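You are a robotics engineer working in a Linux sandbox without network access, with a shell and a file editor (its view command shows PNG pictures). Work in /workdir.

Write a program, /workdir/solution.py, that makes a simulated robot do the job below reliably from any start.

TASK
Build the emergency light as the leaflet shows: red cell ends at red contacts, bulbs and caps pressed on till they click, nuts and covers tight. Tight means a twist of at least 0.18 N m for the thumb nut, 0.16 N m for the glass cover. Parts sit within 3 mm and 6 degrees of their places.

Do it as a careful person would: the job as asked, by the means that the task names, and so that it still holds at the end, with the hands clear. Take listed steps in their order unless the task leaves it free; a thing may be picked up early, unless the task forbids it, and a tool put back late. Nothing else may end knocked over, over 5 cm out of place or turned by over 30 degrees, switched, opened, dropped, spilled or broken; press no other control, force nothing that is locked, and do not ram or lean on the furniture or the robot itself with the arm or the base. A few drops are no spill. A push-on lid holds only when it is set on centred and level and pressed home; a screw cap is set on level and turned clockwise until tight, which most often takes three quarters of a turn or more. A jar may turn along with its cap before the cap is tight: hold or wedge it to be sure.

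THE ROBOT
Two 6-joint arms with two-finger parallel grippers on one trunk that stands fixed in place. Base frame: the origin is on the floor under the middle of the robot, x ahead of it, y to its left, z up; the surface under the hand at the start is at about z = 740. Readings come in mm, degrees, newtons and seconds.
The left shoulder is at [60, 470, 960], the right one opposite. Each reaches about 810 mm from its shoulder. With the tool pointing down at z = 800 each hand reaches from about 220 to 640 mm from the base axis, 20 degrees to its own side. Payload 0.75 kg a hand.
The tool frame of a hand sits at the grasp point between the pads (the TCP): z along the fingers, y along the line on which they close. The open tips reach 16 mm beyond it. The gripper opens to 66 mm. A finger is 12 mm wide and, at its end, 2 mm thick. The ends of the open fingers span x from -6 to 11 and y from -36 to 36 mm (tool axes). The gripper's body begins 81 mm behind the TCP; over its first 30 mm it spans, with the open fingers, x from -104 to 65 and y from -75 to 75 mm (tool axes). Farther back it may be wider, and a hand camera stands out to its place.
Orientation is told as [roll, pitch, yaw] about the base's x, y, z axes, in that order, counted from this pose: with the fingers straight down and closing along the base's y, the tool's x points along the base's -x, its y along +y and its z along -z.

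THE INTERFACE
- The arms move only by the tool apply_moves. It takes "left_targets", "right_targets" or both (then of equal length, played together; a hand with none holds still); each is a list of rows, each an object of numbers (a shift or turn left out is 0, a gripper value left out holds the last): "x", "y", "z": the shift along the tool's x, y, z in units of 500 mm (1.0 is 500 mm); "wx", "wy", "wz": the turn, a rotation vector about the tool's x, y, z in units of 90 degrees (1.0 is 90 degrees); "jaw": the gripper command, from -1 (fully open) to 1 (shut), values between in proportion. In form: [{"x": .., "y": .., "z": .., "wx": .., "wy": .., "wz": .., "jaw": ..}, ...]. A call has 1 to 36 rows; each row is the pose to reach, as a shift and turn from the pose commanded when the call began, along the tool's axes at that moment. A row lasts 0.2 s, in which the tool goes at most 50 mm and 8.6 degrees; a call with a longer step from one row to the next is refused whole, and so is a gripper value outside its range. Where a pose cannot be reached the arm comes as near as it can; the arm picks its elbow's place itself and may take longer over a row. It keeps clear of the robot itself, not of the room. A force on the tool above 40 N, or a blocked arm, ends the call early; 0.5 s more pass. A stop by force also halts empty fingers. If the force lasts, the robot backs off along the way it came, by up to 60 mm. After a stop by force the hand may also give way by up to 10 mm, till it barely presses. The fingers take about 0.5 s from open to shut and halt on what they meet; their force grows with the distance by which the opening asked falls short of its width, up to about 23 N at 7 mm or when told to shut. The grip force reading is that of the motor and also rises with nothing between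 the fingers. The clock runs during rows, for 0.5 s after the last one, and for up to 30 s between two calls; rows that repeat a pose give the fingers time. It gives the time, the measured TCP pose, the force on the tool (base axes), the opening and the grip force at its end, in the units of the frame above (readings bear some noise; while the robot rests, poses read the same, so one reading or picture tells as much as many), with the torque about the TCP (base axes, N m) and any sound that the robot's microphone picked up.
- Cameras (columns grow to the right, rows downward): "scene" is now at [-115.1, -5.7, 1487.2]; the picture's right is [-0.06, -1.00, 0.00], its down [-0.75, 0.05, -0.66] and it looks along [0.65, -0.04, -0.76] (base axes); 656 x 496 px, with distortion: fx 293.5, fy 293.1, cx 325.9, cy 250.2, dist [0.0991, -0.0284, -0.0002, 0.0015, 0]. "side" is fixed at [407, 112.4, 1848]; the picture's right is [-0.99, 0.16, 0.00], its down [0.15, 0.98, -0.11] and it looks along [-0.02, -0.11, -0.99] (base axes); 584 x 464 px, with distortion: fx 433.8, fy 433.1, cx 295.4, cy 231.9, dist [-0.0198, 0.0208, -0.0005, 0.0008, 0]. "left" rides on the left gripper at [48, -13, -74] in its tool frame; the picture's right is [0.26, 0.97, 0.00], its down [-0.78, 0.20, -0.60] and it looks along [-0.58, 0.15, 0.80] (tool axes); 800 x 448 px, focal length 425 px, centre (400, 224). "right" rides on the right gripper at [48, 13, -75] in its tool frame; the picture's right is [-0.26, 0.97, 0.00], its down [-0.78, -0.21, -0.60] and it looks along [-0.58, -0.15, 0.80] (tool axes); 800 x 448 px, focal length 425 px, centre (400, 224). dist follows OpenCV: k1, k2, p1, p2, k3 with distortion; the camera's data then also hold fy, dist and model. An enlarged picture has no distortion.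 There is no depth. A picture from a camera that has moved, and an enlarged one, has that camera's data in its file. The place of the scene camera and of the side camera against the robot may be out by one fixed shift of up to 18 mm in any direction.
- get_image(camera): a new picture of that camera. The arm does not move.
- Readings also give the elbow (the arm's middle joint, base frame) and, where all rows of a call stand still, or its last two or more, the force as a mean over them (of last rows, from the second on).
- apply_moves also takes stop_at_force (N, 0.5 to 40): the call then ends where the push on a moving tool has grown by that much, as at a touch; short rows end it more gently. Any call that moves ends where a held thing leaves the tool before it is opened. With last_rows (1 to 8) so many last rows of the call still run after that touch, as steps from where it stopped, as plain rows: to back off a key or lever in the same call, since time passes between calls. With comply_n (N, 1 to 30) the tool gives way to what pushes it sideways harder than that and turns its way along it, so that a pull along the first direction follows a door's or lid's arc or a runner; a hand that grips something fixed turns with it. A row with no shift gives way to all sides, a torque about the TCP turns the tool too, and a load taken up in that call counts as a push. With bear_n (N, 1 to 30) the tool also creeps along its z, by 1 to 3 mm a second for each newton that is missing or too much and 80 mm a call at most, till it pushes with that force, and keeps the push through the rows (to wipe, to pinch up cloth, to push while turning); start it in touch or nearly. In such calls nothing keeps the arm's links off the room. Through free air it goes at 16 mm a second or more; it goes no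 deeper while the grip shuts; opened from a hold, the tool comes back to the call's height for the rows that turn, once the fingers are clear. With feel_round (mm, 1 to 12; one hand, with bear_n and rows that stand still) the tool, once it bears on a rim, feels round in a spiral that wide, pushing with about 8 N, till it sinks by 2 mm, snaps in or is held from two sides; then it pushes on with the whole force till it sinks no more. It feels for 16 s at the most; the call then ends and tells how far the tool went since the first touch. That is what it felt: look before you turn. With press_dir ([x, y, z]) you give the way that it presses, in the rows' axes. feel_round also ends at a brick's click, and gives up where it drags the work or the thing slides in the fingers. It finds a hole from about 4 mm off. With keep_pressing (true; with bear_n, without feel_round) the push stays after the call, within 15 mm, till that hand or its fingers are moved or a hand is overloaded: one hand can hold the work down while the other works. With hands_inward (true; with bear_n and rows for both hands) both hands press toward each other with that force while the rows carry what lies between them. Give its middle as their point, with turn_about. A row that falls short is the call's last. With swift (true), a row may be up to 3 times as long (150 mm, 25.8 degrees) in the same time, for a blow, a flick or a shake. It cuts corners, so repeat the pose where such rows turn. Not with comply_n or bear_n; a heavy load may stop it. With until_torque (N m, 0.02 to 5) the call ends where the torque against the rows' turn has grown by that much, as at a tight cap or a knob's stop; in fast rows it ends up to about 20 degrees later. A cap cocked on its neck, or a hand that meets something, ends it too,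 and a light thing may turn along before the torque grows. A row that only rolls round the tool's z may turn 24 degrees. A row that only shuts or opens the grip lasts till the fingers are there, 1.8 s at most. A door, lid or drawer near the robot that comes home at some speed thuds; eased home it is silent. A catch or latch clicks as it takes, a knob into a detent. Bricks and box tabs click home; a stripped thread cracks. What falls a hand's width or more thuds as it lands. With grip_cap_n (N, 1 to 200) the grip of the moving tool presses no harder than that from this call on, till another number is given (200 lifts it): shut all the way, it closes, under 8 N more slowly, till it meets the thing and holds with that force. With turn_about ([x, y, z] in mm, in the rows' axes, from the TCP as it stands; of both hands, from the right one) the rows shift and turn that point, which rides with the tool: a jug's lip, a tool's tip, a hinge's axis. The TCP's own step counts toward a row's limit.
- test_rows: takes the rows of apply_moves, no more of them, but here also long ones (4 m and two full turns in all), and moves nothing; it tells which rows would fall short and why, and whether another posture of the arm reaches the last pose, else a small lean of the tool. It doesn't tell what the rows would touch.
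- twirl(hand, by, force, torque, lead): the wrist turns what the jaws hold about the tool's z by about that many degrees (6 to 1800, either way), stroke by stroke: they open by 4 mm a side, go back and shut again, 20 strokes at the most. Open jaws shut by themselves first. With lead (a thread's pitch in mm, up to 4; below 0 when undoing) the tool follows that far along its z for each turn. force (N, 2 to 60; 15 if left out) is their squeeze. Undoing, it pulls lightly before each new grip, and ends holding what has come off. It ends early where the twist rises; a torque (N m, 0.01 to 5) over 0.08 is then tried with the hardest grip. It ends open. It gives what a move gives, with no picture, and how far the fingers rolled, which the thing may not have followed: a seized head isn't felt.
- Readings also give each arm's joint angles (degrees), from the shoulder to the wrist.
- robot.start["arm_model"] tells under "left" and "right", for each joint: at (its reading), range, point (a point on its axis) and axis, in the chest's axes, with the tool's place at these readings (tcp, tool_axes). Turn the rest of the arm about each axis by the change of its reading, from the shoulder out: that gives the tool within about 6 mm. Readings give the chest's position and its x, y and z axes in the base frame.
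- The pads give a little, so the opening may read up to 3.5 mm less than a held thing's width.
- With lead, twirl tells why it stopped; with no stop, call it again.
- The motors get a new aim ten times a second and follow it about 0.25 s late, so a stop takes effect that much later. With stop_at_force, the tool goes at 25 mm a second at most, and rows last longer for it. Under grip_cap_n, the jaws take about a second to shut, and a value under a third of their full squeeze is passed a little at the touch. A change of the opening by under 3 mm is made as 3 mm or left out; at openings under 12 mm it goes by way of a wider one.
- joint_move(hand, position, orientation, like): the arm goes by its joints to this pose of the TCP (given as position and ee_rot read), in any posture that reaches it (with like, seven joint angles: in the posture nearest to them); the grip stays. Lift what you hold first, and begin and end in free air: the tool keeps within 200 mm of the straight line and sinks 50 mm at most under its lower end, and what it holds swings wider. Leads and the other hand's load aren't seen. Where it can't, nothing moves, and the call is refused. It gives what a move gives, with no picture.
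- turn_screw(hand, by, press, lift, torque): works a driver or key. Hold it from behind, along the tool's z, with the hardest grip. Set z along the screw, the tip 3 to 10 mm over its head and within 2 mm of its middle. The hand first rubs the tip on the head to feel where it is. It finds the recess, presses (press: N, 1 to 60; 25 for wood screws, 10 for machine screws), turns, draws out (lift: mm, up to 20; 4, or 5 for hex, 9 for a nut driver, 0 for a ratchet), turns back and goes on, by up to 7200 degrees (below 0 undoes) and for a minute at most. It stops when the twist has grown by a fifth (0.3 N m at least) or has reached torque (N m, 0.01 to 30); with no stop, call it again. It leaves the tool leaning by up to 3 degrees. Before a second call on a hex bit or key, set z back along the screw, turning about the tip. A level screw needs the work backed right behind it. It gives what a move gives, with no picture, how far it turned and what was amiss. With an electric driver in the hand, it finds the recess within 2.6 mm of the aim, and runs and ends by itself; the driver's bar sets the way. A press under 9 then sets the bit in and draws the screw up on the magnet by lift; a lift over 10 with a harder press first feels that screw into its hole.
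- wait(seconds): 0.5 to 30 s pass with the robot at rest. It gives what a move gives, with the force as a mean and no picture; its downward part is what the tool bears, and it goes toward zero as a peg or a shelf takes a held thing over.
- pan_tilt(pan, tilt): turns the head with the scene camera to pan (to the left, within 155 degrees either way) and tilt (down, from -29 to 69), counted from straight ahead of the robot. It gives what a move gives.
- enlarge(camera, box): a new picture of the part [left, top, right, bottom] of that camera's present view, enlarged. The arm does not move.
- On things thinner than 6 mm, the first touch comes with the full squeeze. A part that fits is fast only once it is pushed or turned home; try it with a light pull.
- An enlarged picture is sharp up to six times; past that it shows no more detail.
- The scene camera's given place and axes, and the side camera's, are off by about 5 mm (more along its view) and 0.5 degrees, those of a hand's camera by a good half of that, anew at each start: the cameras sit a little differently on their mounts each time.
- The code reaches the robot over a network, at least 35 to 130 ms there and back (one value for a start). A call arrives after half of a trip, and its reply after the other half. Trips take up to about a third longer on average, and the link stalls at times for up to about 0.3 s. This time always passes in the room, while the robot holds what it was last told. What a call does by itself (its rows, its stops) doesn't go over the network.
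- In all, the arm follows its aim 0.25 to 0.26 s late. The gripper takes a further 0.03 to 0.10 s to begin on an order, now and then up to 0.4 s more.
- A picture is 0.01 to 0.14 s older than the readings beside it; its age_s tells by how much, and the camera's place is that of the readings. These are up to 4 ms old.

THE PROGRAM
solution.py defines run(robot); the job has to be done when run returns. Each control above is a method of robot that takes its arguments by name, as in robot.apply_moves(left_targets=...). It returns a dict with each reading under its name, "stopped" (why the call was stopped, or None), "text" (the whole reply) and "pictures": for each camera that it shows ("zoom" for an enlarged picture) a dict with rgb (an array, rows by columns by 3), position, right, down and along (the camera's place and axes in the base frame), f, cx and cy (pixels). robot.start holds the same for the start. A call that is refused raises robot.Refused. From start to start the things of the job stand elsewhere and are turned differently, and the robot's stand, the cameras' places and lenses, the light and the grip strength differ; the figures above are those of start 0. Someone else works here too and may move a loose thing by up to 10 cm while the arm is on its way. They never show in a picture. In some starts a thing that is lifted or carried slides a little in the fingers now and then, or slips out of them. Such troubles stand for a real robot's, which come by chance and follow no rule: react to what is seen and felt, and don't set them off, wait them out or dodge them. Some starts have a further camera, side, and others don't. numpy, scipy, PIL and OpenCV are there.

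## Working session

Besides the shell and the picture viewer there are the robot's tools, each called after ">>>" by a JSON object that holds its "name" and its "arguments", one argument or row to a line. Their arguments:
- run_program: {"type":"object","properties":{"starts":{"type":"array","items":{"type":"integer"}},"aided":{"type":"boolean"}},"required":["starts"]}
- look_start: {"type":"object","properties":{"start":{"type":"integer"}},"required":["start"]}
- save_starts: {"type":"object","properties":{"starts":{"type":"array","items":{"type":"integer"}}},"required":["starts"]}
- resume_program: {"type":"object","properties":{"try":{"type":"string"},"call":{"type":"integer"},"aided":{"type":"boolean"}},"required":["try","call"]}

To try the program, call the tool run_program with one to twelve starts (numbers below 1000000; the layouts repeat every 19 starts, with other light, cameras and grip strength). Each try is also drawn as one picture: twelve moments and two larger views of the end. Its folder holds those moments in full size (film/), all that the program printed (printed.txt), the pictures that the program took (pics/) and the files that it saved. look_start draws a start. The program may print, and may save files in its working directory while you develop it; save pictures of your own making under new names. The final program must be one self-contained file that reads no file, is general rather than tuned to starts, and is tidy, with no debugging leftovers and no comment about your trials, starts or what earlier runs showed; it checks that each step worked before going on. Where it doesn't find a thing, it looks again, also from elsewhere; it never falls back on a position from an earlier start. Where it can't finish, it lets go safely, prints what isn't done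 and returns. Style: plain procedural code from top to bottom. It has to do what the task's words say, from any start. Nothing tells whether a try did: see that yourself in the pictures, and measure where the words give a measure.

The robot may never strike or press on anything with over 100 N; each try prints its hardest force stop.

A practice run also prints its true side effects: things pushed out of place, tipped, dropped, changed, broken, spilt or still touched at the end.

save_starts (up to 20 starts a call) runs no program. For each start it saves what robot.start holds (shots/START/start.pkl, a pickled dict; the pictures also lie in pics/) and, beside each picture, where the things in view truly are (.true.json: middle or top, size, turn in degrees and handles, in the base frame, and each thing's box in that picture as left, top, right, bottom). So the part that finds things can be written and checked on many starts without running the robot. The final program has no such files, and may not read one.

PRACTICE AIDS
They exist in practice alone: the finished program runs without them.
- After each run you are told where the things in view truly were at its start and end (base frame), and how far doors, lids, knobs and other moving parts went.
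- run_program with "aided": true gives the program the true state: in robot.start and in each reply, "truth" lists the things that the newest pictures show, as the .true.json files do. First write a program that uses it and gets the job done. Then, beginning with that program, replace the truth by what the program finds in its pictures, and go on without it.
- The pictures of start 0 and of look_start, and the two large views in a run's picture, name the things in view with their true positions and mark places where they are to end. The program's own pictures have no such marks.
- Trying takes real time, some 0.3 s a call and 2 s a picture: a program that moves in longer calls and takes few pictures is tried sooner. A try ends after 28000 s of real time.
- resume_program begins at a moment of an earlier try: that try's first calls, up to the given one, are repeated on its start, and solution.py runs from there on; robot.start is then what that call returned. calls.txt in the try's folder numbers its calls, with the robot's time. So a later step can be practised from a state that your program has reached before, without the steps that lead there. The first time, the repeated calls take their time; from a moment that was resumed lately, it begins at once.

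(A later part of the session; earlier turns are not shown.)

```bash
cd /workdir; cat dev/p1*.py; cat dev/p2*.py
```

```text
from itertools import islice

import cv2
import numpy as np
from scipy.optimize import least_squares
from scipy.spatial.transform import Rotation as Rot

# ---------------------------------------------------------------- poses and kinematics

HANDS = ('left', 'right')
SIDE = {'left': 1.0, 'right': -1.0}
SHOULDER = {hand: np.array([60.0, 470.0 * SIDE[hand], 960.0]) for hand in HANDS}
UPPER_ARM, FOREARM, PALM, ELBOW_BEND = 305.83, 300.05, 199.7, 11.22
TABLE_Z = 740.0
UP = np.array([0.0, 0.0, 1.0])
FINGERS_DOWN = np.diag([-1.0, 1.0, -1.0])

world = {}
arms = {hand: {} for hand in HANDS}


class Trouble(Exception):
    """A step has not worked."""


def turn(x=0.0, y=0.0, z=0.0):
    """The rotation matrix of a rotation vector in degrees."""
    return cv2.Rodrigues(np.radians([float(x), float(y), float(z)]))[0]


def turn_of(R):
    return Rot.from_matrix(R).as_rotvec(degrees=True)


def frame(R=np.eye(3), p=(0, 0, 0)):
    T = np.eye(4)
    T[:3, :3], T[:3, 3] = R, p
    return T


def level(x, y, z, yaw=0.0):
    return frame(turn(z=yaw), (x, y, z))


def heading(T):
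    return np.degrees(np.arctan2(T[1, 0] - T[0, 1], T[0, 0] + T[1, 1]))


def inverse(T):
    return frame(T[:3, :3].T, -T[:3, :3].T @ T[:3, 3])


def carry(T, points):
    return np.asarray(points, float) @ T[:3, :3].T + T[:3, 3]


def nudged(T, change):
    """A pose shifted (mm) and turned (degrees) along and about the base's axes."""
    return frame(turn(*change[3:]) @ T[:3, :3], T[:3, 3] + change[:3])


def shifted(T, shift):
    return frame(T[:3, :3], T[:3, 3] + shift)


def gap_between(T, other):
    """The change that nudges the other pose into T."""
    return np.r_[T[:3, 3] - other[:3, 3], turn_of(T[:3, :3] @ other[:3, :3].T)]


def forward(hand, q):
    s = SIDE[hand]
    swing = turn(z=-s * q[0])
    upper, fore = swing @ turn(y=q[1] + ELBOW_BEND), swing @ turn(y=q[1] + q[2])
    R = fore @ turn(z=-s * q[3]) @ turn(y=q[4]) @ turn(z=-s * q[5])
    return frame(R, SHOULDER[hand] + upper[:, 2] * UPPER_ARM + fore[:, 2] * FOREARM + R[:, 2] * PALM)


def backward(hand, T):
    s = SIDE[hand]
    wrist = T[:3, 3] - T[:3, 2] * PALM - SHOULDER[hand]
    bend = np.arccos(np.clip((wrist @ wrist - UPPER_ARM ** 2 - FOREARM ** 2) / (2 * UPPER_ARM * FOREARM), -1, 1))
    swing = np.arctan2(wrist[1], wrist[0])
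    lean = np.arctan2(np.hypot(*wrist[:2]), wrist[2]) - np.arctan2(FOREARM * np.sin(bend), UPPER_ARM + FOREARM * np.cos(bend))
    M = (turn(z=np.degrees(swing)) @ turn(y=np.degrees(lean + bend))).T @ T[:3, :3]
    q = [-s * swing, lean, bend, -s * np.arctan2(M[1, 2], M[0, 2]), np.arccos(np.clip(M[2, 2], -1, 1)), -s * np.arctan2(M[2, 1], -M[2, 0])]
    return np.degrees(q) + (0, -ELBOW_BEND, ELBOW_BEND, 0, 0, 0)


def levers(hand, q, point=(0, 0, 0)):
    """How a point that rides with the tool shifts and turns for one degree of each joint."""
    ride = frame(p=point)
    return np.array([gap_between(forward(hand, q + 0.01 * e) @ ride, forward(hand, q) @ ride) / 0.01 for e in np.eye(6)]).T


def true_pose(hand, q, trim=None):
    """Where the tool truly is at these joint readings. The trim holds six joint offsets and a shift of the shoulder."""
    trim = arms[hand]['trim'] if trim is None else trim
    return shifted(forward(hand, q + trim[:6]), trim[6:9])


def camera_mount(hand, trim=None):
    trim = arms[hand]['trim'] if trim is None else trim
    return nudged(arms[hand]['mount'], trim[9:])


def joints_for(hand, T):
    trim = arms[hand]['trim']
    return backward(hand, shifted(T, -trim[6:9])) - trim[:6]


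def reachable(hand, T):
    q = joints_for(hand, T)
    return bool((q > (-100, -40, 30, -85, 12, -168)).all() and (q < (100, 69, 160, 85, 120, 168)).all())


# ---------------------------------------------------------------- moving the arms

STIFFNESS = np.array([0.75, 4.6, 4.0, 1.36, 0.65, 0.18])  # N m for each degree that a joint stays off its aim


def ask(control, **arguments):
    try:
        reply = getattr(world['robot'], control)(**arguments)
    except world['robot'].Refused as refusal:
        raise Trouble(f'the robot refused a call ({refusal})')
    if 'left_position' in reply:
        take_reading(reply)
    return reply


def take_reading(reply):
    """Notes the joint readings, made finer by the reading of the tool's pose, and any click."""
    world['reading'] = reply
    world['clicks'] += 'snap' in str(reply.get('heard'))
    weight = np.array([0.5, 0.5, 0.5, 1, 1, 1])
    for hand in HANDS:
        q = np.delete(reply[hand + '_joint angles'], 2)
        J = levers(hand, q) * weight[:, None]
        arms[hand]['q'] = q + np.linalg.solve(J.T @ J + np.eye(6), J.T @ (gap_between(read_pose(hand), forward(hand, q)) * weight))


def read_pose(hand):
    angles = world['reading'][hand + '_ee_rot']
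    return frame(Rot.from_euler('xyz', angles, degrees=True).as_matrix() @ FINGERS_DOWN, world['reading'][hand + '_position'])


def joints(hand):
    return arms[hand]['q']


def tool(hand):
    return true_pose(hand, joints(hand))


def opening(hand):
    return world['reading'][hand + '_finger_gap']


def play_of(hand, q):
    """By how much each joint stays off its aim when it turns up and when it turns down: sag, less or plus friction."""
    outward = forward(hand, q)[:3, 2] @ turn(z=-SIDE[hand] * q[0])[:, 0]
    elbow_load = np.sin(np.radians(q[1] + q[2])) + 0.4 * outward
    shoulder_load = np.sin(np.radians(q[1] + ELBOW_BEND)) + 0.7 * elbow_load
    return (np.array([-0.15, 0.2 * shoulder_load, 0.0, -0.1, -0.24, -0.15]),
            np.array([0.15, 1.4 * shoulder_load, 0.9 * elbow_load, 0.1, 0.16, 0.15]))


def resting_aim(hand):
    """The aim under which no joint is about to slip either way."""
    return joints(hand) - np.mean(play_of(hand, joints(hand)), 0)


def infer_aim(hand, before):
    """In free air a joint rests within its play, and at its edge if it has just turned. That keeps the noted aim true."""
    q = joints(hand)
    rising, falling = play_of(hand, q)
    lag = np.clip(q - arms[hand]['aim'], rising, falling)
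    moved = np.clip((np.abs(q - before) - 0.1) / 0.4, 0, 0.8)
    arms[hand]['aim'] = q - lag - (np.where(q > before, rising, falling) - lag) * moved


def send(hand, rows, aim, gap=None, **options):
    """Plays rows that end at the given aim; gives the reply."""
    if gap is not None:
        rows = [dict(row, jaw=float(np.clip(1 - gap / 33, -1, 1))) for row in rows]
    reply = ask('apply_moves', **{hand + '_targets': rows}, **options)
    astray = reply['stopped'] or 'out of reach' in reply['text'] or 'bear_n' in options
    arms[hand]['aim'] = joints(hand) if astray else np.array(aim)
    if 'left the tool' in str(reply['stopped']):
        raise Trouble(f'something has slipped out of the {hand} hand')
    return reply


def play(hand, path, gap=None, **options):
    """Sends the arm's aim through a list of joint angles."""
    steps = [inverse(forward(hand, arms[hand]['aim'])) @ forward(hand, q) for q in path]
    rows = [dict(zip(('x', 'y', 'z', 'wx', 'wy', 'wz'), np.r_[T[:3, 3] / 500, turn_of(T[:3, :3]) / 90].tolist())) for T in steps]
    return send(hand, rows, path[-1], gap, **options)


def joint_path(hand, last, stride):
    """Even steps from the present aim to another one, the last of them twice."""
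    first = arms[hand]['aim']
    count = rows_needed(hand, first, last, stride)
    return [first + (last - first) * (i + 1) / count for i in range(count)] + [last]


def rows_needed(hand, first, last, stride):
    poses = [forward(hand, first + (last - first) * s) for s in np.linspace(0, 1, 9)]
    steps = np.array([gap_between(a, b) for a, b in zip(poses, poses[1:])])
    return int(8 * max(np.linalg.norm(steps[:, :3], axis=1).max() / stride, np.linalg.norm(steps[:, 3:], axis=1).max() / 8)) + 1


def stagger(hand, goal, gap):
    """Turns shoulder and elbow by turns, the one that lifts the hand first, so that their friction doesn't add up."""
    first = joints(hand)
    count = int(np.abs(goal - first)[1:3].max() / 2.5) + 1
    step = (goal - first) / count
    lead = 1 if step[1] < step[2] else 2
    for i in range(count):
        for joint, q in ((lead, first + step * i + (np.eye(6)[lead] - np.eye(6)[4]) * step[lead]), (3 - lead, first + step * (i + 1))):
            lag = np.where(np.where(np.isin(range(6), (1, 2)), step[joint], step) > 0, *play_of(hand, q))
            if play(hand, joint_path(hand, q - lag, 10), gap)['stopped']:
                raise Trouble(f'the {hand} hand was stopped')


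def follow(hand, path, goal, gap):
    """Plays a path. The friction of a stretched arm can pass for a push and stop it; then it goes on more gently."""
    for i in range(0, len(path), 36):
        if play(hand, path[i:i + 36], gap)['stopped']:
            note('STOP', joints(hand), goal, np.array(world['reading'][hand + '_wrist_force']))
            return stagger(hand, goal, gap)


def travel(hand, T, gap=None):
    """A long move through free air, joint by joint."""
    goal, before = joints_for(hand, T), joints(hand)
    follow(hand, joint_path(hand, goal - np.where(goal > before, *play_of(hand, goal)), 42), goal, gap)
    infer_aim(hand, before)


def slide(hand, T, gap=None, stride=20.0, free=True):
    """A short straight move that takes up the play of each joint as it goes. Unless free, it may end in touch."""
    before = now = joints(hand)
    start = tool(hand)
    change = gap_between(T, start)
    count = min(int(max(np.linalg.norm(change[:3]) / stride, np.linalg.norm(change[3:]) / 5)) + 1, 35)
    path, lag = [], now - arms[hand]['aim']
    for i in range(count):
        q = joints_for(hand, nudged(start, change * (i + 1) / count))
        lag = lag + (np.where(q > now, *play_of(hand, q)) - lag) * np.clip(np.abs(q - now) / 0.15, 0, 0.9)
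        path.append(q - lag)
        now = q
    follow(hand, path + path[-1:], now, gap)
    if free:
        infer_aim(hand, before)


def settle(hand, T, within, tries):
    """Corrects the tool's place until the readings say that it is there."""
    for _ in range(tries):
        if np.linalg.norm(gap_between(T, tool(hand)) * (1, 1, 0.6, 1, 1, 1)) < within:
            return
        slide(hand, T)


def lead(hand, q, point, force):
    """By how much each joint's aim has to be set off for a point of the tool to push with that force."""
    return force @ np.degrees(levers(hand, q + arms[hand]['trim'][:6], point)[:3]) / 1000 / STIFFNESS


def tow(hand, T):
    """Drags the held thing over the table, taking some of its weight. While it lags the pull grows, up to a limit."""
    pull, way = 5.0, gap_between(T, tool(hand))[:2]
    for _ in range(45):
        before, miss = tool(hand), gap_between(T, tool(hand))[:3] * (1, 1, 0)
        distance = np.linalg.norm(miss)
        if miss[:2] @ way < 6 * np.linalg.norm(way) or pull > 13:
            return
        q = joints_for(hand, shifted(T, -miss * max(1 - 10 / distance, 0)))
        aim = q - np.where(q > joints(hand), *play_of(hand, q)) + lead(hand, q, (0, 0, 0), pull * miss / distance + 3 * UP)
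        stopped = play(hand, joint_path(hand, aim, 15))['stopped']
        note('tow', miss, pull, np.array(world['reading'][hand + '_wrist_force']), gap_between(tool(hand), T)[2:], bool(stopped))
        pull += np.clip((8 - np.linalg.norm(gap_between(tool(hand), before)[:2])) / 5, -1.5, 1.5)


def bear_down(hand, q, point, force):
    """Presses straight down from a posture with a point of the tool."""
    rising, falling = play_of(hand, q)
    aim = q - np.where(np.isin(range(6), (1, 2)), rising, (rising + falling) / 2) + lead(hand, q, point, -force * UP)
    play(hand, joint_path(hand, aim, 6) + [aim])


def relax(hand):
    play(hand, joint_path(hand, resting_aim(hand), 15))


def roll(hand, by, step, sink=0.0, **options):
    """Rolls the tool clockwise by so many degrees, while it sinks along its axis."""
    shares = np.linspace(0, 1, int(abs(by) / step) + 2)[1:]
    aim = backward(hand, forward(hand, arms[hand]['aim']) @ frame(p=sink * UP)) - np.eye(6)[5] * SIDE[hand] * by
    return send(hand, [dict(wz=by * share / 90, z=sink * share / 500) for share in shares.tolist()], aim, **options)


def set_jaws(hand, gap):
    play(hand, [arms[hand]['aim']] * 3, gap)
    return opening(hand)


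def wake(robot):
    """Reads how the cameras sit on the hands; they are trimmed later."""
    world.update(robot=robot, scene=robot.start['pictures']['scene'], scene_shift=np.zeros(3), things=[], clicks=0, slides=[], misses=[], failed=[])
    take_reading(robot.start)
    for hand in HANDS:
        picture = robot.start['pictures'][hand]
        arms[hand].update(trim=np.zeros(15), mount=inverse(read_pose(hand)) @ camera_pose(picture), aim=resting_aim(hand), held=None)


def camera_pose(picture):
    axes = np.c_[picture['right'], picture['down'], picture['along']]
    return frame(Rot.from_matrix(axes).as_matrix(), picture['position'])


# ---------------------------------------------------------------- fitting shapes to pictures

# Materials, with their usual colours on a face that looks up and on one that looks sideways.
TABLE, ORANGE, FLOOR, BLACK, RED, GREEN, BLUE, STEEL, BRASS, WHITE, YELLOW, GLASS, MIRROR, SHADE, HIDDEN = range(15)
COLOURS = np.array([
    [(75, 130, 175), (60, 105, 145)], [(225, 165, 55), (150, 98, 30)], [(175, 175, 172), (120, 120, 118)],
    [(42, 42, 42), (24, 24, 26)], [(205, 48, 42), (150, 32, 28)], [(50, 160, 65), (35, 115, 45)],
    [(48, 72, 175), (22, 38, 105)], [(200, 200, 205), (120, 115, 110)], [(225, 185, 70), (105, 95, 30)],
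    [(215, 215, 210), (150, 152, 152)], [(215, 195, 50), (150, 135, 35)], [(75, 88, 85), (60, 70, 68)],
    [(70, 115, 160), (70, 115, 160)], [(40, 50, 60), (40, 55, 72)], [(30, 30, 30), (30, 30, 30)]], np.float32)


def box(material, x, y, z0, z1, half_x, half_y):
    return (0, x, y, z0, z1, half_x, half_y, material)


def tube(material, x, y, z0, z1, outer, inner=0.0):
    return (1, x, y, z0, z1, outer, inner, material)


def features(rgb):
    """Brightness and two hues, such that exposure shifts only the first."""
    c = np.log(np.asarray(rgb, np.float32) + 14)
    return np.stack([c.mean(-1) * 0.8, c[..., 0] - c[..., 1], c[..., 1] - c[..., 2]], -1)


def table_gain(rgb):
    """How bright a picture is, and how it is tinged, judged by the blue table top."""
    small = rgb[::4, ::4].reshape(-1, 3).astype(float) + 1
    red, green, blue = small.T
    table = small[(blue > 70) & (blue > 1.12 * green) & (green > 1.2 * red) & (blue < 1.75 * green) & (green < 2.6 * red)]
    if len(table) < 150:
        return np.ones(3)
    gain = np.median(table[table[:, 1] >= np.percentile(table[:, 1], 30)], 0) / COLOURS[TABLE, 0]
    return gain[1] * (gain / gain[1]) ** 0.5


def make_view(rgb, T, f, centre, gain=None):
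    """A picture with its camera and the tints that the materials have in its light."""
    gain = table_gain(rgb) if gain is None else gain
    return dict(T=T, f=f, c=np.array(centre, float), rgb=rgb, tint=features(rgb), gain=gain,
                tints=features(np.minimum(COLOURS * gain, 252)), blind=[], margin=5, plain=0.0)


def project(view, points):
    local = carry(inverse(view['T']), points)
    return local[..., :2] / np.maximum(local[..., 2:], 1.0) * view['f'] + view['c']


def rays(view, pixels):
    flat = (np.asarray(pixels, float) - view['c']) / view['f']
    return np.concatenate([flat, np.ones(flat.shape[:-1] + (1,))], -1) @ view['T'][:3, :3].T


def on_level(view, pixels, z):
    """The points at height z that the pixels show."""
    D, eye = rays(view, pixels), view['T'][:3, 3]
    return eye + D * (z - eye[2]) / np.minimum(D[..., 2:], -0.05)


def cast(view, things, pixels):
    """What the given pixels show of things = [(solids, pose)]: depth, material, side face or not, thing."""
    D0 = rays(view, pixels)
    depth = np.full(len(D0), np.inf)
    material, side, owner = np.full(len(D0), TABLE), np.zeros(len(D0), int), np.full(len(D0), -1)
    for number, (solids, T) in enumerate(things):
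        eye, D = carry(inverse(T), view['T'][:3, 3]), D0 @ T[:3, :3] + 1e-12
        flat = D[:, 0] ** 2 + D[:, 1] ** 2
        for is_round, x, y, z0, z1, a, b, stuff in solids:
            ox, oy = eye[0] - x, eye[1] - y
            ta, tb = (z0 - eye[2]) / D[:, 2], (z1 - eye[2]) / D[:, 2]
            cap_in, cap_out = np.minimum(ta, tb), np.maximum(ta, tb)
            if is_round:
                mid = -(ox * D[:, 0] + oy * D[:, 1]) / flat
                miss = ox * ox + oy * oy - mid * mid * flat
                half = np.sqrt(np.maximum(a * a - miss, 0) / flat)
                wall_in, wall_out = mid - half, mid + half
            else:
                cx, cy = -ox / D[:, 0], -oy / D[:, 1]
                hx, hy = a / np.abs(D[:, 0]), b / np.abs(D[:, 1])
                wall_in, wall_out = np.maximum(cx - hx, cy - hy), np.minimum(cx + hx, cy + hy)
            t, out = np.maximum(cap_in, wall_in), np.minimum(cap_out, wall_out)
            if is_round and b > 0:
                half = np.sqrt(np.maximum(b * b - miss, 0) / flat)
                t = np.where(np.abs(t - mid) < half, mid + half, t)
            hit = (t < out) & (t > 0) & (t < depth)
            depth[hit], material[hit], owner[hit] = t[hit], int(stuff), number
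            side[hit] = t[hit] > cap_in[hit]
    for hull in view['blind']:
        edge = np.roll(hull, -1, 0) - hull
        offset = pixels[:, None, :] - hull
        inside = (edge[:, 0] * offset[..., 1] - edge[:, 1] * offset[..., 0] > -view['margin'] * np.linalg.norm(edge, axis=1)).all(1)
        material[inside] = HIDDEN
    height, width = view['tint'].shape[:2]
    material[(pixels < 2).any(1) | (pixels[:, 0] > width - 3) | (pixels[:, 1] > height - 3)] = HIDDEN
    return depth, material, side, owner


def outline(solids, eye, step):
    """Points on the edges and round silhouettes of the solids, with their tangents."""
    points, tangents, recipe = [], [], []
    def line(a, b, k):
        a, b = np.array(a, float), np.array(b, float)
        n = int(np.linalg.norm(b - a) / step + 0.6)
        if n:
            points.append(a + np.outer((np.arange(n) + 0.5) / n, b - a))
            tangents.append(np.tile((b - a) / np.linalg.norm(b - a), (n, 1)))
            recipe.append(np.full(n, k))
    for k, (is_round, x, y, z0, z1, a, b, _) in enumerate(solids):
        levels = (z0, z1) if z1 - z0 > 0.3 else (z1,)
        if is_round:
            for radius in (a, b) if b > 0 else (a,):
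                n = max(10, int(6.3 * radius / step))
                c, s = np.cos(np.arange(n) * 2 * np.pi / n), np.sin(np.arange(n) * 2 * np.pi / n)
                for z in levels:
                    points.append(np.c_[x + radius * c, y + radius * s, np.full(n, z)])
                    tangents.append(np.c_[-s, c, np.zeros(n)])
                    recipe.append(np.full(n, k))
            away = np.hypot(eye[0] - x, eye[1] - y)
            for sign in (-1, 1) if away > a else ():
                angle = np.arctan2(eye[1] - y, eye[0] - x) + sign * np.arccos(a / away)
                px, py = x + a * np.cos(angle), y + a * np.sin(angle)
                line((px, py, z0), (px, py, z1), k)
        else:
            corners = [(x - a, y - b), (x + a, y - b), (x + a, y + b), (x - a, y + b)]
            for first, second in zip(corners, corners[1:] + corners[:1]):
                line(first + (z0,), first + (z1,), k)
                for z in levels:
                    line(first + (z,), second + (z,), k)
    return np.concatenate(points), np.concatenate(tangents), np.concatenate(recipe)


def visible_edges(view, solids, T, others, spacing=6.0):
    """The edge points of a thing that the view shows, their normals in the picture and the colours on their two sides."""
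    eye = carry(inverse(T), view['T'][:3, 3])
    points, tangents, recipe = outline(solids, eye, spacing * np.linalg.norm(eye) / view['f'])
    pixels = project(view, carry(T, points))
    keep = ((pixels > 0) & (pixels < view['tint'].shape[1::-1])).all(1)
    points, tangents, pixels, recipe = points[keep], tangents[keep], pixels[keep], recipe[keep]
    along = project(view, carry(T, points + 0.1 * tangents)) - pixels
    normals = along[:, ::-1] * (1, -1) / (np.linalg.norm(along, axis=1)[:, None] + 1e-9)
    probes = np.concatenate([pixels + d * normals for d in (-0.15, 0.15, -2.0, 2.0)])
    depth, material, side, _ = (a.reshape(4, -1) for a in cast(view, [(solids, T)] + list(others), probes))
    own = carry(inverse(view['T']), carry(T, points))[:, 2]
    slack = 1.0 + 3.5 * solids[recipe, 0] * np.abs(tangents[:, 2])
    keep = (np.abs(depth[:2] - own).min(0) < slack) & (depth[:2].min(0) > own - slack) & (material != HIDDEN).all(0)
    keep &= (material[0] != material[1]) & (material[:2] == material[2:]).all(0)
    keep &= np.linalg.norm(along, axis=1) > 0.03 * view['f'] / own
    return points[keep], normals[keep], view['tints'][material[2], side[2]][keep], view['tints'][material[3], side[3]][keep], recipe[keep]


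def sample(image, pixels):
    return cv2.remap(image, pixels.astype(np.float32), None, cv2.INTER_LINEAR, borderMode=cv2.BORDER_REPLICATE)


def edge_strength(before, after, tint_a, tint_b):
    """From 0 to 1: how much the colours on two sides of a place look like the edge between two tints.

    Shadows and glints upset brightness, so a clear change of hue counts by itself too.
    """
    best = 0
    for weight in np.float32([(1, 1, 1), (0.12, 1, 1)]):
        wanted, step = (tint_b - tint_a) * weight, (after - before) * weight
        size = np.maximum(np.linalg.norm(wanted, axis=-1), 0.25)
        rise = np.maximum((step * wanted).sum(-1), 0) / size
        best = np.maximum(best, np.tanh(rise / size * 1.6) * (rise / (np.linalg.norm(step, axis=-1) + 0.03)) ** 2)
    stray = (((before - tint_a) * (0.5, 1, 1)) ** 2 + ((after - tint_b) * (0.5, 1, 1)) ** 2).sum(-1)
    return best * np.exp(-stray * 0.9)


def find_edges(view, pixels, normals, tint_a, tint_b, reach):
    """Looks across each expected edge for the real one; gives its offset in pixels and its strength."""
    offsets = np.arange(-reach - 3, reach + 3.1, 0.5)
    along = normals[:, None, ::-1] * (1, -1)
    line = pixels[:, None] + normals[:, None] * offsets[:, None]
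    strip = sum(sample(view['rgb'], line + d * along).astype(np.float32) for d in (-1.2, 0, 1.2)) / 3
    tint = features(strip)
    strength = edge_strength(tint[:, :-8], tint[:, 8:], tint_a[:, None], tint_b[:, None])
    strength = np.maximum(strength, view['plain'] * np.tanh(((tint[:, 8:] - tint[:, :-8]) ** 2).sum(-1) / 0.1))
    slope = np.linalg.norm(strip[:, 6:-2] - strip[:, 2:-6], axis=-1)
    offsets = offsets[4:-4]
    peak = (slope[:, 1:-1] >= slope[:, :-2]) & (slope[:, 1:-1] > slope[:, 2:])
    score = peak * strength[:, 1:-1] * np.exp(-0.5 * (offsets[1:-1] / (1.3 * reach)) ** 2)
    row, best = np.arange(len(pixels)), score.argmax(1) + 1
    low, top, high = slope[row, best - 1], slope[row, best], slope[row, best + 1]
    shift = np.clip(0.5 * (high - low) / np.maximum(2 * top - low - high, 1e-6), -0.5, 0.5)
    return offsets[best] + 0.5 * shift, strength[row, best] * peak[row, best - 1]


def shift_search(view, solids, T, others, reach, stride, most=200):
    """Slides the expected edges over the picture, up to reach pixels; gives the best match and the pose for it."""
    points, normals, tint_a, tint_b, _ = visible_edges(view, solids, T, others, 4.0)
    if len(points) < 8:
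        return 0.0, T
    pick = np.linspace(0, len(points) - 1, min(len(points), most)).astype(int)
    pixels, gap = project(view, carry(T, points[pick])), normals[pick] * (0.8 + 0.6 * stride)
    line = np.arange(-reach, reach + 0.1, stride)
    shifts = np.stack(np.meshgrid(line, line), -1).reshape(-1, 1, 2)
    before, after = sample(view['tint'], pixels - gap + shifts), sample(view['tint'], pixels + gap + shifts)
    score = edge_strength(before, after, tint_a[pick], tint_b[pick]).mean(1)
    middle = carry(T, points[pick].mean(0))
    moved = on_level(view, project(view, middle) + shifts[score.argmax(), 0], middle[2])
    return float(score.max()), shifted(T, moved - middle)


def fit(views, solids, T, others=(), spread=(20, 20, 20, 5, 5, 5), reaches=(12, 6, 3), prior=None, spacing=5.0):
    """Moves a shape till its edges lie on those in the views; gives the pose, the share of edges found and how well they fix it."""
    prior, spread = T if prior is None else prior, np.array(spread, float)
    for reach in reaches:
        found = []
        for view in views:
            points, normals, tint_a, tint_b, _ = visible_edges(view, solids, T, others, spacing)
            if len(points):
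                pixels = project(view, carry(T, points))
                offset, strength = find_edges(view, pixels, normals, tint_a, tint_b, reach)
                found.append((view, points, normals, (pixels * normals).sum(1) + offset, strength))
        if sum(len(f[1]) for f in found) < 12:
            return prior, 0.0, np.zeros((6, 6))
        strength = np.concatenate([f[4] for f in found])

        def misfit(pose):
            return np.concatenate([(project(v, carry(pose, p)) * n).sum(1) - at for v, p, n, at, _ in found])
        for scale in np.geomspace(reach * 0.6, max(0.7, reach * 0.15), 5):
            miss = misfit(T)
            J = np.stack([(misfit(nudged(T, 0.01 * e)) - miss) / 0.01 for e in np.eye(6)], 1)
            weight = strength / (1 + (miss / scale) ** 2) ** 2 / (3 * scale) ** 2
            firmness = J.T * weight @ J
            T = nudged(T, -np.linalg.solve(firmness + np.diag(spread ** -2), J.T * weight @ miss + gap_between(T, prior) / spread ** 2))
    return T, float(np.sum((np.abs(misfit(T)) < 1.5) & (strength > 0.15)) / (len(strength) + 4)), firmness
```

```bash
cd /workdir; cat dev/p3*.py dev/p4*.py dev/p5*.py
```

```text
# ---------------------------------------------------------------- the things of the job, in mm

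FLOOR_Z, WALL_Z, STUD_X, LAMP_X, PEG_Y, PLATE_Z, BLOCK_Z = 12.6, 44.0, 130.0, 62.0, 16.0, 4.0, 19.9
CELL_X = (-86.0, -53.0, -20.0, 13.0)
POCKETS = {'surge module': (83.0, 28.0, 11.6, 14.6), 'mains terminal': (83.0, -26.0, 11.6, 18.6), 'charger module': (46.0, 0.0, 9.6, 35.6)}
ALONG_X = frame(turn(y=90), (0, 0, 9))


def housing_shape():
    solids = [box(FLOOR, 0, 0, 4.5, FLOOR_Z, 111, 56)]
    for s in (-1, 1):
        solids += [box(ORANGE, 0, 58 * s, 4, WALL_Z, 115, 2), box(ORANGE, 113 * s, 0, 4, WALL_Z, 2, 60),
                   box(ORANGE, 122.5 * s, 0, 30.5, WALL_Z, 7.5, 12), tube(ORANGE, STUD_X * s, 0, 30.5, WALL_Z, 12),
                   tube(STEEL, STUD_X * s, 0, WALL_Z, 59.8, 3)]
        for i, x in enumerate(CELL_X):
            solids.append(box(RED if (s > 0) == (i % 2 == 0) else BLACK, x, 36.27 * s, FLOOR_Z, FLOOR_Z + 14.4, 7.56, 2.65))
            solids += [box(BLACK, x + side, 22 * s, FLOOR_Z, FLOOR_Z + 8.7, 1.25, 2.7) for side in (-10.9, 10.9)]
        for x, y, a, b in POCKETS.values():
            solids += [box(BLACK, x + (a + 0.87) * s, y, FLOOR_Z, FLOOR_Z + 4.05, 0.87, b + 1.73),
                       box(BLACK, x, y + (b + 0.87) * s, FLOOR_Z, FLOOR_Z + 4.05, a + 1.73, 0.87)]
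    return solids


def plate_shape():
    solids = [box(ORANGE, 0, 0, 0, PLATE_Z, 115, 60), box(ORANGE, 0, 0, PLATE_Z, BLOCK_Z, 12, 28), box(RED, 0, -42.2, PLATE_Z, PLATE_Z + 0.1, 15, 6)]
    for s in (-1, 1):
        solids += [box(ORANGE, 120.6 * s, 0, 0, PLATE_Z, 5.6, 12), tube(ORANGE, STUD_X * s, 0, 0, PLATE_Z, 12, 4),
                   box(ORANGE, 128.1 * s, 7.9, 0, PLATE_Z, 1.9, 4.1), box(ORANGE, 128.1 * s, -7.9, 0, PLATE_Z, 1.9, 4.1),
                   tube(ORANGE, LAMP_X * s, 0, PLATE_Z, 13.7, 24, 21.3), tube(STEEL, LAMP_X * s, 0, 13.7, 13.8, 24, 21.3),
                   tube(WHITE, LAMP_X * s, 0, PLATE_Z, 11, 6), tube(STEEL, 0, PEG_Y * s, BLOCK_Z, 25.6, 3.4),
                   tube(GREEN if s > 0 else RED, 0, PEG_Y * s, BLOCK_Z, BLOCK_Z + 0.1, 10.4)]
    return solids


def part(solids, half, height, keys, count, fold, model=np.eye(4), rough=None):
    """Half sizes and height as it stands, telling materials, how many there are, and after how many degrees it looks the same."""
    return dict(solids=np.array(solids, float), rough=np.array(rough or solids, float), half=half, height=height, keys=keys, count=count, fold=fold, model=model)


KINDS = {
    'housing': part(housing_shape(), (142, 60), 44, [ORANGE, FLOOR], 1, 360),
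    'front plate': part(plate_shape(), (142, 60), 20, [ORANGE], 1, 360),
    'cell': part([tube(TABLE, 0, 0, -32.4, -32.3, 8.9), tube(GREEN, 0, 0, -32.3, 20.6, 9), tube(RED, 0, 0, 20.6, 32.3, 9)],
                 (32.5, 9), 18, [GREEN], 4, 360, ALONG_X),
    'charger module': part([box(BLACK, 0, 0, 0, 27.3, 8.95, 34.95)], (9, 35), 28, [BLACK], 1, 180),
    'surge module': part([box(BLUE, 0, 0, 0, 23.5, 10.8, 13.75)], (11, 14), 24, [BLUE], 1, 180),
    'mains terminal': part([box(WHITE, 0, 0, 0, 17.9, 10.9, 17.9)] + [tube(BRASS, x, y, 17.9, 18.6, 3.2) for x in (-5, 5) for y in (-11, 0, 11)],
                           (11, 18), 18, [WHITE], 1, 180),
    'thumb nut': part([tube(BRASS, 0, 0, 13, 23.5, 12.55, 3.7), tube(BLACK, 0, 0, 13, 23.4, 3.7), tube(BRASS, 0, 0, 2.5, 13, 7.3), tube(BRASS, 0, 0, 0, 2.5, 8.9)],
                      (12.8, 12.8), 24, [BRASS], 2, 0),
    'green cap': part([tube(GREEN, 0, 0, z0, z1, radius) for z0, z1, radius in
                       ((0, 11.7, 7.8), (11.7, 13.5, 7.1), (13.5, 15.1, 5.9), (15.1, 16.1, 4.4), (16.1, 16.8, 2.5))], (7.8, 7.8), 17, [GREEN], 1, 0),
    'red cap': part([tube(RED, 0, 0, 0, 11.8, 9.5), tube(RED, 0, 0, 11.8, 14.8, 7.5)], (9.5, 9.5), 15, [RED], 1, 0),
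    'bulb': part([tube(WHITE, 0, 0, 0, 25.8, 14.85), tube(YELLOW, 0, 0, 25.8, 25.9, 8.25)], (15, 15), 26, [WHITE, YELLOW], 2, 0),
    'reflector': part([tube(MIRROR, 0, 0, 0, 33.9, 20.8, 19.9), tube(SHADE, 0, 0, 0, 33.9, 19.9, 18.95), tube(STEEL, 0, 0, 33.9, 34, 20.8, 18.95),
                       tube(SHADE, 0, 0, 0, 1, 18.95, 16.8)],
                      (20.5, 20.5), 34, [SHADE, BLACK], 2, 0, rough=[tube(TABLE, 0, 0, 0, 33.9, 19.4), tube(SHADE, 0, 0, 33.9, 34, 19.4)]),
    'glass cover': part([tube(BLACK, 0, 0, 0, 20, 28.0), tube(BLACK, 0, 0, 20, 39.9, 28.4), tube(GLASS, 0, 0, 39.9, 40, 23.9)],
                        (28.5, 28.5), 40, [BLACK, GLASS], 2, 0)}

# A finger as two convex pieces: the blade and the knuckle, with y counted from its gripping face.
FINGER = (np.array([(x, y, 16) for x in (-3.3, 8.5) for y in (0, 2)] + [(x, y, -55) for x in (-16.5, 26) for y in (0.5, 27)], float),
          np.array([(23, 3, -38.5), (23, 15, -38.5), (34, 3, -58), (34, 48, -58), (-10, 3, -55), (-10, 34, -55)], float))


def finger_outlines(view, T, gap):
    return [cv2.convexHull(project(view, carry(T, (piece + (0, gap / 2, 0)) * (1, s, 1))).astype(np.float32))[:, 0]
            for piece in FINGER for s in (-1, 1)]


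# ---------------------------------------------------------------- finding things

PLATFORM_X, PLATFORM_Z, STAND_Z = 172.0, 833.0, 12.0


def plan_view(views, low, high):
    """The views of one camera as one picture that looks straight down, with a pixel for each millimetre of the table."""
    eye = views[0]['T'][:3, 3]
    T, f = frame(np.diag([1.0, -1.0, -1.0]), eye), eye[2] - TABLE_Z
    nearest = max(low[0], eye[0] + (PLATFORM_X + 3 - eye[0]) * f / max(eye[2] - PLATFORM_Z, 1) if eye[0] < PLATFORM_X else PLATFORM_X)
    x, y = np.meshgrid(np.arange(int(min(nearest, high[0] - 40)), int(high[0])), np.arange(int(high[1]), int(low[1]), -1))
    ground = np.stack([x, y, np.full(x.shape, TABLE_Z)], -1)
    rgb, seen = np.zeros(x.shape + (3,), np.uint8), np.zeros(x.shape, bool)
    gain = np.median([view['gain'] for view in views], 0)
    for view in views:
        clear = np.ones(view['rgb'].shape[:2], np.uint8)
        for hull in view['blind']:
            cv2.fillConvexPoly(clear, hull.astype(np.int32), 0)
        pixels = project(view, ground).astype(np.float32)
        inside = cv2.remap(cv2.erode(clear, np.ones((9, 9)), borderValue=0), pixels, None, cv2.INTER_NEAREST) > 0
        rgb[inside & ~seen] = sample(cv2.blur(view['rgb'], (2, 2) if view['f'] > 1.8 * f else (1, 1)), pixels)[inside & ~seen]
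        seen |= inside
    plan = make_view(rgb, T, f, (eye[0] - x[0, 0], y[0, 0] - eye[1]), gain=gain)
    return dict(plan, seen=seen, rough=True)


def likeness(plan, materials):
    """From 0 to 1 for each pixel: how much it looks like one of the materials."""
    best = 0
    for tint in plan['tints'][list(materials)].reshape(-1, 3):
        off = cv2.transform((plan['tint'] - tint) ** 2, np.float32([[1 / 0.4 ** 2, 1 / 0.22 ** 2, 1 / 0.22 ** 2]]))
        best = np.maximum(best, 1 / (1 + off * off / 4))
    return best * plan['seen']


def bare_table(plan):
    """The pixels that show the table top, in light or in shade."""
    off = plan['tint'] - plan['tints'][TABLE, 0]
    return plan['seen'] & (off[..., 0] > -0.75) & (off[..., 0] < 0.35) & (np.abs(off[..., 1]) < 0.2) & (np.abs(off[..., 2]) < 0.15)


def table_top(plan):
    """The pixels within the table's edges, as far as they show."""
    bare = cv2.morphologyEx(bare_table(plan).astype(np.uint8), cv2.MORPH_OPEN, np.ones((21, 21)), borderValue=0)
    return cv2.fillConvexPoly(np.zeros_like(bare), cv2.convexHull(cv2.findNonZero(bare)), 1) > 0 if bare.any() else bare > 0


def body(thing, rough=False):
    kind = KINDS[thing['kind']]
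    return kind['rough' if rough else 'solids'], thing['pose'] @ kind['model']


def reach_of(thing):
    return float(np.hypot(*KINDS[thing['kind']]['half'])) if KINDS[thing['kind']]['fold'] else KINDS[thing['kind']]['half'][0]


def neighbours(thing, things):
    """The shapes of the things that are near enough to hide this one or to lie behind it."""
    return [body(other) for other in things if other is not thing
            and np.linalg.norm(other['pose'][:2, 3] - thing['pose'][:2, 3]) < reach_of(other) + reach_of(thing) + 45]


def refit(views, thing, things, spread, reaches, **options):
    """Fits a thing to the views; gives its pose and the share of its edges that were found."""
    T, quality, _ = fit(views, *body(thing, 'rough' in views[0]), neighbours(thing, things), spread, reaches, **options)
    return T @ inverse(KINDS[thing['kind']]['model']), quality


def covered(plan, things):
    """The pixels that the things take up."""
    mask = np.zeros(plan['seen'].shape, np.uint8)
    for thing in things:
        (a, b), height = KINDS[thing['kind']]['half'], KINDS[thing['kind']]['height']
        hulls = [[(x, y, z) for x in (-a, a) for y in (-b, b) for z in (0, height)]]
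        if a > 100:
            hulls = [[(x, y, z) for x in (-c, c) for y in (-d, d) for z in (0, height)] for c, d in ((115, 60), (142, 12))]
        elif not KINDS[thing['kind']]['fold']:
            hulls = [[(a * np.cos(t), a * np.sin(t), z) for t in np.arange(0, 6.3, 0.5) for z in (0, height)]]
        for hull in hulls:
            cv2.fillConvexPoly(mask, cv2.convexHull(project(plan, carry(thing['pose'], hull)).round().astype(np.int32)), 1)
    return mask > 0


def detect(plan, name, known, foot=None):
    """Candidates of one kind in a plan view, best first: patches of its colours whose edges fit its shape."""
    kind = KINDS[name]
    narrow, wide, large = min(kind['half']), max(kind['half']), max(kind['half']) > 100
    bare = bare_table(plan)
    own = likeness(plan, kind['keys']) * (table_top(plan) & ~bare) * (cv2.dilate(covered(plan, known).astype(np.uint8), np.ones((3, 3))) == 0)
    spot = min(0.55 * narrow + 0.15 * wide, 35)
    density, surround = (cv2.GaussianBlur(own.astype(np.float32), (0, 0), width, borderType=cv2.BORDER_CONSTANT) for width in (spot, min(2.5 * spot, 80)))
    table = cv2.blur(bare.astype(np.float32), (int(2.6 * wide + 30),) * 2)
    promise = (density - 0.8 * surround) * np.minimum(table + 0.1, 0.6)
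    peaks = (promise >= cv2.dilate(promise, np.ones((int(1.5 * narrow) | 1,) * 2))) & (density > 0.15) & (table > 0.12)
    rows, columns = np.nonzero(peaks)
    order = np.argsort(-promise[peaks])[:3 if large else kind['count'] + 5]
    foot = foot or TABLE_Z + {'front plate': STAND_Z, 'cell': 2}.get(name, 0)
    found = []
    for pixel in np.c_[columns, rows][order]:
        x, y, _ = on_level(plan, pixel, foot + (1.0 if name == 'reflector' else 0.6) * kind['height'])
        guesses = [dict(kind=name, pose=level(x, y, foot, yaw)) for yaw in np.arange(0, kind['fold'] or 1, 10 if large else 15)]
        others = neighbours(guesses[0], known)
        tries = [shift_search(plan, *body(guess, True), others, *((72, 6.0, 140) if large else (12 + 0.25 * wide, 2.0, 70))) for guess in guesses]
        fits = []
        for _, T in sorted(tries, key=lambda t: -t[0])[:4 if large else 3]:
            thing = dict(kind=name, pose=T @ inverse(kind['model']))
            thing['pose'], thing['score'] = refit([plan], thing, known, (30, 30, 30, 0.3, 0.3, 8) if large else (9, 9, 3, 0.3, 0.3, 8),
                                                  (10, 7, 5, 3) if large else (4, 3), spacing=4.0 if large else 2.5)
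            fits.append(thing)
        found.append(max(fits, key=lambda thing: thing['score']))
    return sorted(found, key=lambda thing: -thing['score'])


def overlap(thing, other):
    """Whether two things would stand in each other."""
    for a, b in ((thing, other), (other, thing)):
        inside = np.abs(carry(inverse(b['pose']), a['pose'][:3, 3])[:2]) - KINDS[b['kind']]['half']
        if inside.max() < 0.6 * min(KINDS[a['kind']]['half']) and not (min(KINDS[b['kind']]['half']) > 50 and inside[0] > -25):
            return True
    return False


def standing(thing):
    """A candidate's score, less a share for each time that a hand has looked for it there in vain."""
    return thing['score'] - 0.2 * sum(miss['kind'] == thing['kind'] and overlap(miss, thing) for miss in world['misses'])


def recognise(plan, names, known):
    """The things of these kinds that a plan view shows besides the known ones: the surest are taken first."""
    found = []
    for group in [['front plate'], ['housing'], ['glass cover', 'cell', 'bulb', 'mains terminal', 'surge module'],
                  ['charger module', 'thumb nut', 'green cap', 'red cap', 'reflector']]:
        wanted = [name for name in group if name in names and sum(thing['kind'] == name for thing in known) < KINDS[name]['count']]
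        candidates = [thing for name in wanted for thing in detect(plan, name, known + found)]
        for thing in sorted(candidates, key=standing, reverse=True):
            room = KINDS[thing['kind']]['count'] - sum(other['kind'] == thing['kind'] for other in known + found)
            if room > 0 and thing['score'] > 0.5 and not any(overlap(thing, other) for other in known + found):
                found.append(thing)
    return found


def scene_views():
    """Enlarged pictures of the scene camera that together cover the table."""
    camera = world['scene']
    corners = carry(inverse(camera_pose(camera)), [(x, y, TABLE_Z) for x in (175, 500, 830) for y in (-620, 0, 720)])
    lens = np.array([[camera['f'], 0, camera['cx']], [0, camera['f'], camera['cy']], [0, 0, 1]])
    pixels = cv2.projectPoints(corners, np.zeros(3), np.zeros(3), lens, np.array(camera.get('dist', np.zeros(5))))[0][:, 0]
    size = np.array(camera['rgb'].shape[1::-1])
    low, high = np.maximum(pixels.min(0), 0), np.minimum(pixels.max(0), size)
    tiles = np.ceil((high - low) / (0.72 * camera['f'])).astype(int)
    views = []
    for tile in np.ndindex(*tiles):
        corner = low + (high - low) * tile / tiles
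        area = np.r_[np.maximum(corner - 3, 0), np.minimum(corner + (high - low) / tiles + 3, size)]
        picture = ask('enlarge', camera='scene', box=area.tolist())['pictures']['zoom']
        views.append(make_view(picture['rgb'], shifted(camera_pose(picture), world['scene_shift']), picture['f'], (picture['cx'] - 0.5, picture['cy'] - 0.5)))
    return views


def hand_view(hand):
    picture = ask('get_image', camera=hand)['pictures'][hand]
    view = make_view(picture['rgb'], tool(hand) @ camera_mount(hand), picture['f'], (picture['cx'] - 0.5, picture['cy'] - 0.5))
    view['blind'] = finger_outlines(view, tool(hand), opening(hand))
    return view


# ---------------------------------------------------------------- room to move

def things_of(name):
    return [thing for thing in world['things'] if thing['kind'] == name]


def loose(name):
    """The things of a kind that may be taken next: one that has missed its seat goes first."""
    things = [thing for thing in things_of(name) if 'seat' not in thing]
    return [thing for thing in things if 'astray' in thing] or things


def built():
    """The housing and all that sits in it."""
    return [thing for thing in world['things'] if 'seat' in thing]


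def map_room(plan):
    """Notes the heights of what stands on the table besides the things of the job: low racks, the sloping leaflet and steep boxes."""
    taken = cv2.dilate(covered(plan, world['things']).astype(np.uint8), np.ones((15, 15))) > 0
    other = cv2.morphologyEx((~bare_table(plan) & ~taken).astype(np.uint8), cv2.MORPH_OPEN, np.ones((5, 5)))
    stand = covered(plan, [world['stand']])
    tall = cv2.morphologyEx(other * ~stand, cv2.MORPH_OPEN, np.ones((75, 75)))
    tall[:, :max(int(project(plan, (500, 0, TABLE_Z))[0]), 0)] = 0
    tall = cv2.dilate(tall, np.ones((17, 17)))
    _, labels, sizes, _ = cv2.connectedComponentsWithStats(tall)
    slopes = cv2.dilate(np.where(sizes[:, cv2.CC_STAT_HEIGHT] > 300, 1.4, 6.0)[labels] * tall, np.ones((101, 1)))
    world['room'] = dict(plan=plan, low=np.where(stand, 12.0, 5.0) * other, high=np.minimum(slopes.cumsum(1), 300),
                         tall=tall > 0, bare=(other + tall == 0) & ~taken)


def pixels_at(plan, points):
    """The rows and columns of a plan view that show the points."""
    pixels = np.clip(project(plan, points).round().astype(int), 0, np.array(plan['seen'].shape[::-1]) - 1)
    return tuple(pixels.T[::-1])


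def room_height(points):
    """How high the room is built up under the points; a tall thing counts where the scene camera has it in line with the point."""
    room = world['room']
    under = pixels_at(room['plan'], points * (1, 1, 0) + TABLE_Z * UP)
    heights = np.maximum(room['low'][under], room['high'][under] * room['tall'][pixels_at(room['plan'], points)])
    return np.where(points[:, 0] < PLATFORM_X + 4, PLATFORM_Z, TABLE_Z + heights)


def distance_to(solids, T, points):
    """About how far the nearest of the points is from the solids."""
    local = carry(inverse(T), points)[:, None]
    dx, dy, z = np.abs(local[..., 0] - solids[:, 1]), np.abs(local[..., 1] - solids[:, 2]), local[..., 2]
    radius, a, b = np.hypot(dx, dy), solids[:, 5], solids[:, 6]
    flat = np.where(solids[:, 0], np.maximum(radius - a, np.where(b > 0, b - radius, -99)), np.maximum(dx - a, dy - b))
    return np.maximum(flat, np.maximum(solids[:, 3] - z, z - solids[:, 4])).min()


def clearance(points, ignore=()):
    """How far the points stay from everything on the table, up to 30 mm."""
    least = min((points[:, 2] - room_height(points)).min(), 30)
    for thing in world['things']:
        if not any(thing is other for other in ignore):
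            offset = points - thing['pose'][:3, 3]
            near = (np.hypot(offset[:, 0], offset[:, 1]) < reach_of(thing) + 30) & (offset[:, 2] < KINDS[thing['kind']]['height'] + 50)
            if near.any():
                least = min(least, distance_to(*body(thing), points[near]))
    return least


def finger_skin(gap):
    """Points on the two fingers, in the tool frame."""
    back = np.array([0, 4, 9, 14, 20, 27, 35, 45, 57, 71.0])
    return np.array([((-3.4 - 0.19 * b) * (1 - u) + (8.5 + 0.25 * b) * u, s * (gap / 2 + v * (2 + 0.35 * b)), 16 - b)
                     for b in back for u in (0, 0.5, 1) for v in (0, 1) for s in (-1, 1)])


# The rail of the fingers, the camera, the block behind the hand and the wrist.
BODY_SKIN = np.array([(x, y, z) for xs, ys, zs in (((-22, 22), np.linspace(-76, 76, 9), (-64, -92)), ((38, 52, 66), (-27, 0, 27), (-70, -97)),
                                                   ((-55, -82, -110), (-28, 0, 28), (-101, -140)), ((-38, 38), (-38, 38), (-130, -190)))
                      for x in xs for y in ys for z in zs], float)


def hand_clearance(T, gap, ignore=()):
    """The room round the fingers; the body of the hand has to have 6 mm more."""
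    return min(clearance(carry(T, finger_skin(gap)), ignore), clearance(carry(T, BODY_SKIN)) - 6)


def way_clearance(hand, poses):
    """The least room that the hand and what it holds have on the way through the poses."""
    stops = [joints(hand)] + [joints_for(hand, T) for T in poses]
    held, least = arms[hand]['held'], 30
    for first, last in zip(stops, stops[1:]):
        count = rows_needed(hand, first, last, 25) + 1
        for i in range(1, count + 1):
            T = true_pose(hand, first + (last - first) * i / count)
            least = min(least, hand_clearance(T, opening(hand), [held]))
            if held:
                least = min(least, clearance(carry(T @ arms[hand]['grip'], foot_of(held)), [held]))
    return least


def foot_of(thing):
    """Points round the foot of a thing, in its own frame."""
    kind = KINDS[thing['kind']]
    a, b = kind['half']
    if not kind['fold']:
        return np.array([(a * np.cos(t), a * np.sin(t), 0) for t in np.linspace(0, 2 * np.pi, 13)] + [(0, 0, 0)])
    points = np.array([(x, y, 0) for x in np.linspace(-a, a, int(a / 5) + 2) for y in np.linspace(-b, b, int(b / 5) + 2)])
    return points[(np.abs(points[:, 0]) < 118) | (np.abs(points[:, 1]) < 15)]


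def within_reach(hand, T):
    """The pose, or the nearest one towards the shoulder that the hand can reach."""
    inward = (SHOULDER[hand] - T[:3, 3]) * (1, 1, 0)
    poses = (shifted(T, inward / np.linalg.norm(inward) * step) for step in range(0, 200, 5))
    return next((pose for pose in poses if reachable(hand, pose)), T)


def go(hand, T, gap=None):
    """Brings the hand through free air to a pose: directly, or else higher and nearer to the robot."""
    start = tool(hand)
    middle = true_pose(hand, (joints(hand) + joints_for(hand, T)) / 2)
    detours = [[]] + [[shifted(pose, (min(-back, 0) * (pose[0, 3] > 400), 0, rise)) for pose in poses]
                      for rise, back in ((35, 0), (70, 0), (70, 70), (120, 130)) for poses in ([middle], [start, T], [start, middle, T])]
    best, route = -np.inf, [T]
    for detour in detours:
        poses = [within_reach(hand, pose) for pose in detour] + [T]
        room = way_clearance(hand, poses)
        if room > best + 3:
            best, route = room, poses
        if best > 14:
            break
    note('route', len(route), best) if len(route) > 1 or best < 14 else None
    for pose in route:
        travel(hand, pose, gap)


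def park(hand):
    """Moves a hand out of the other's way and out of the scene camera's view."""
    T = frame(attitude(30 * SIDE[hand]), (270, 700 * SIDE[hand], 960))
    if np.linalg.norm(tool(hand)[:3, 3] - T[:3, 3]) > 40:
        (go if 'room' in world else travel)(hand, T)


def make_way(hand):
    park(HANDS[1 - HANDS.index(hand)])
```

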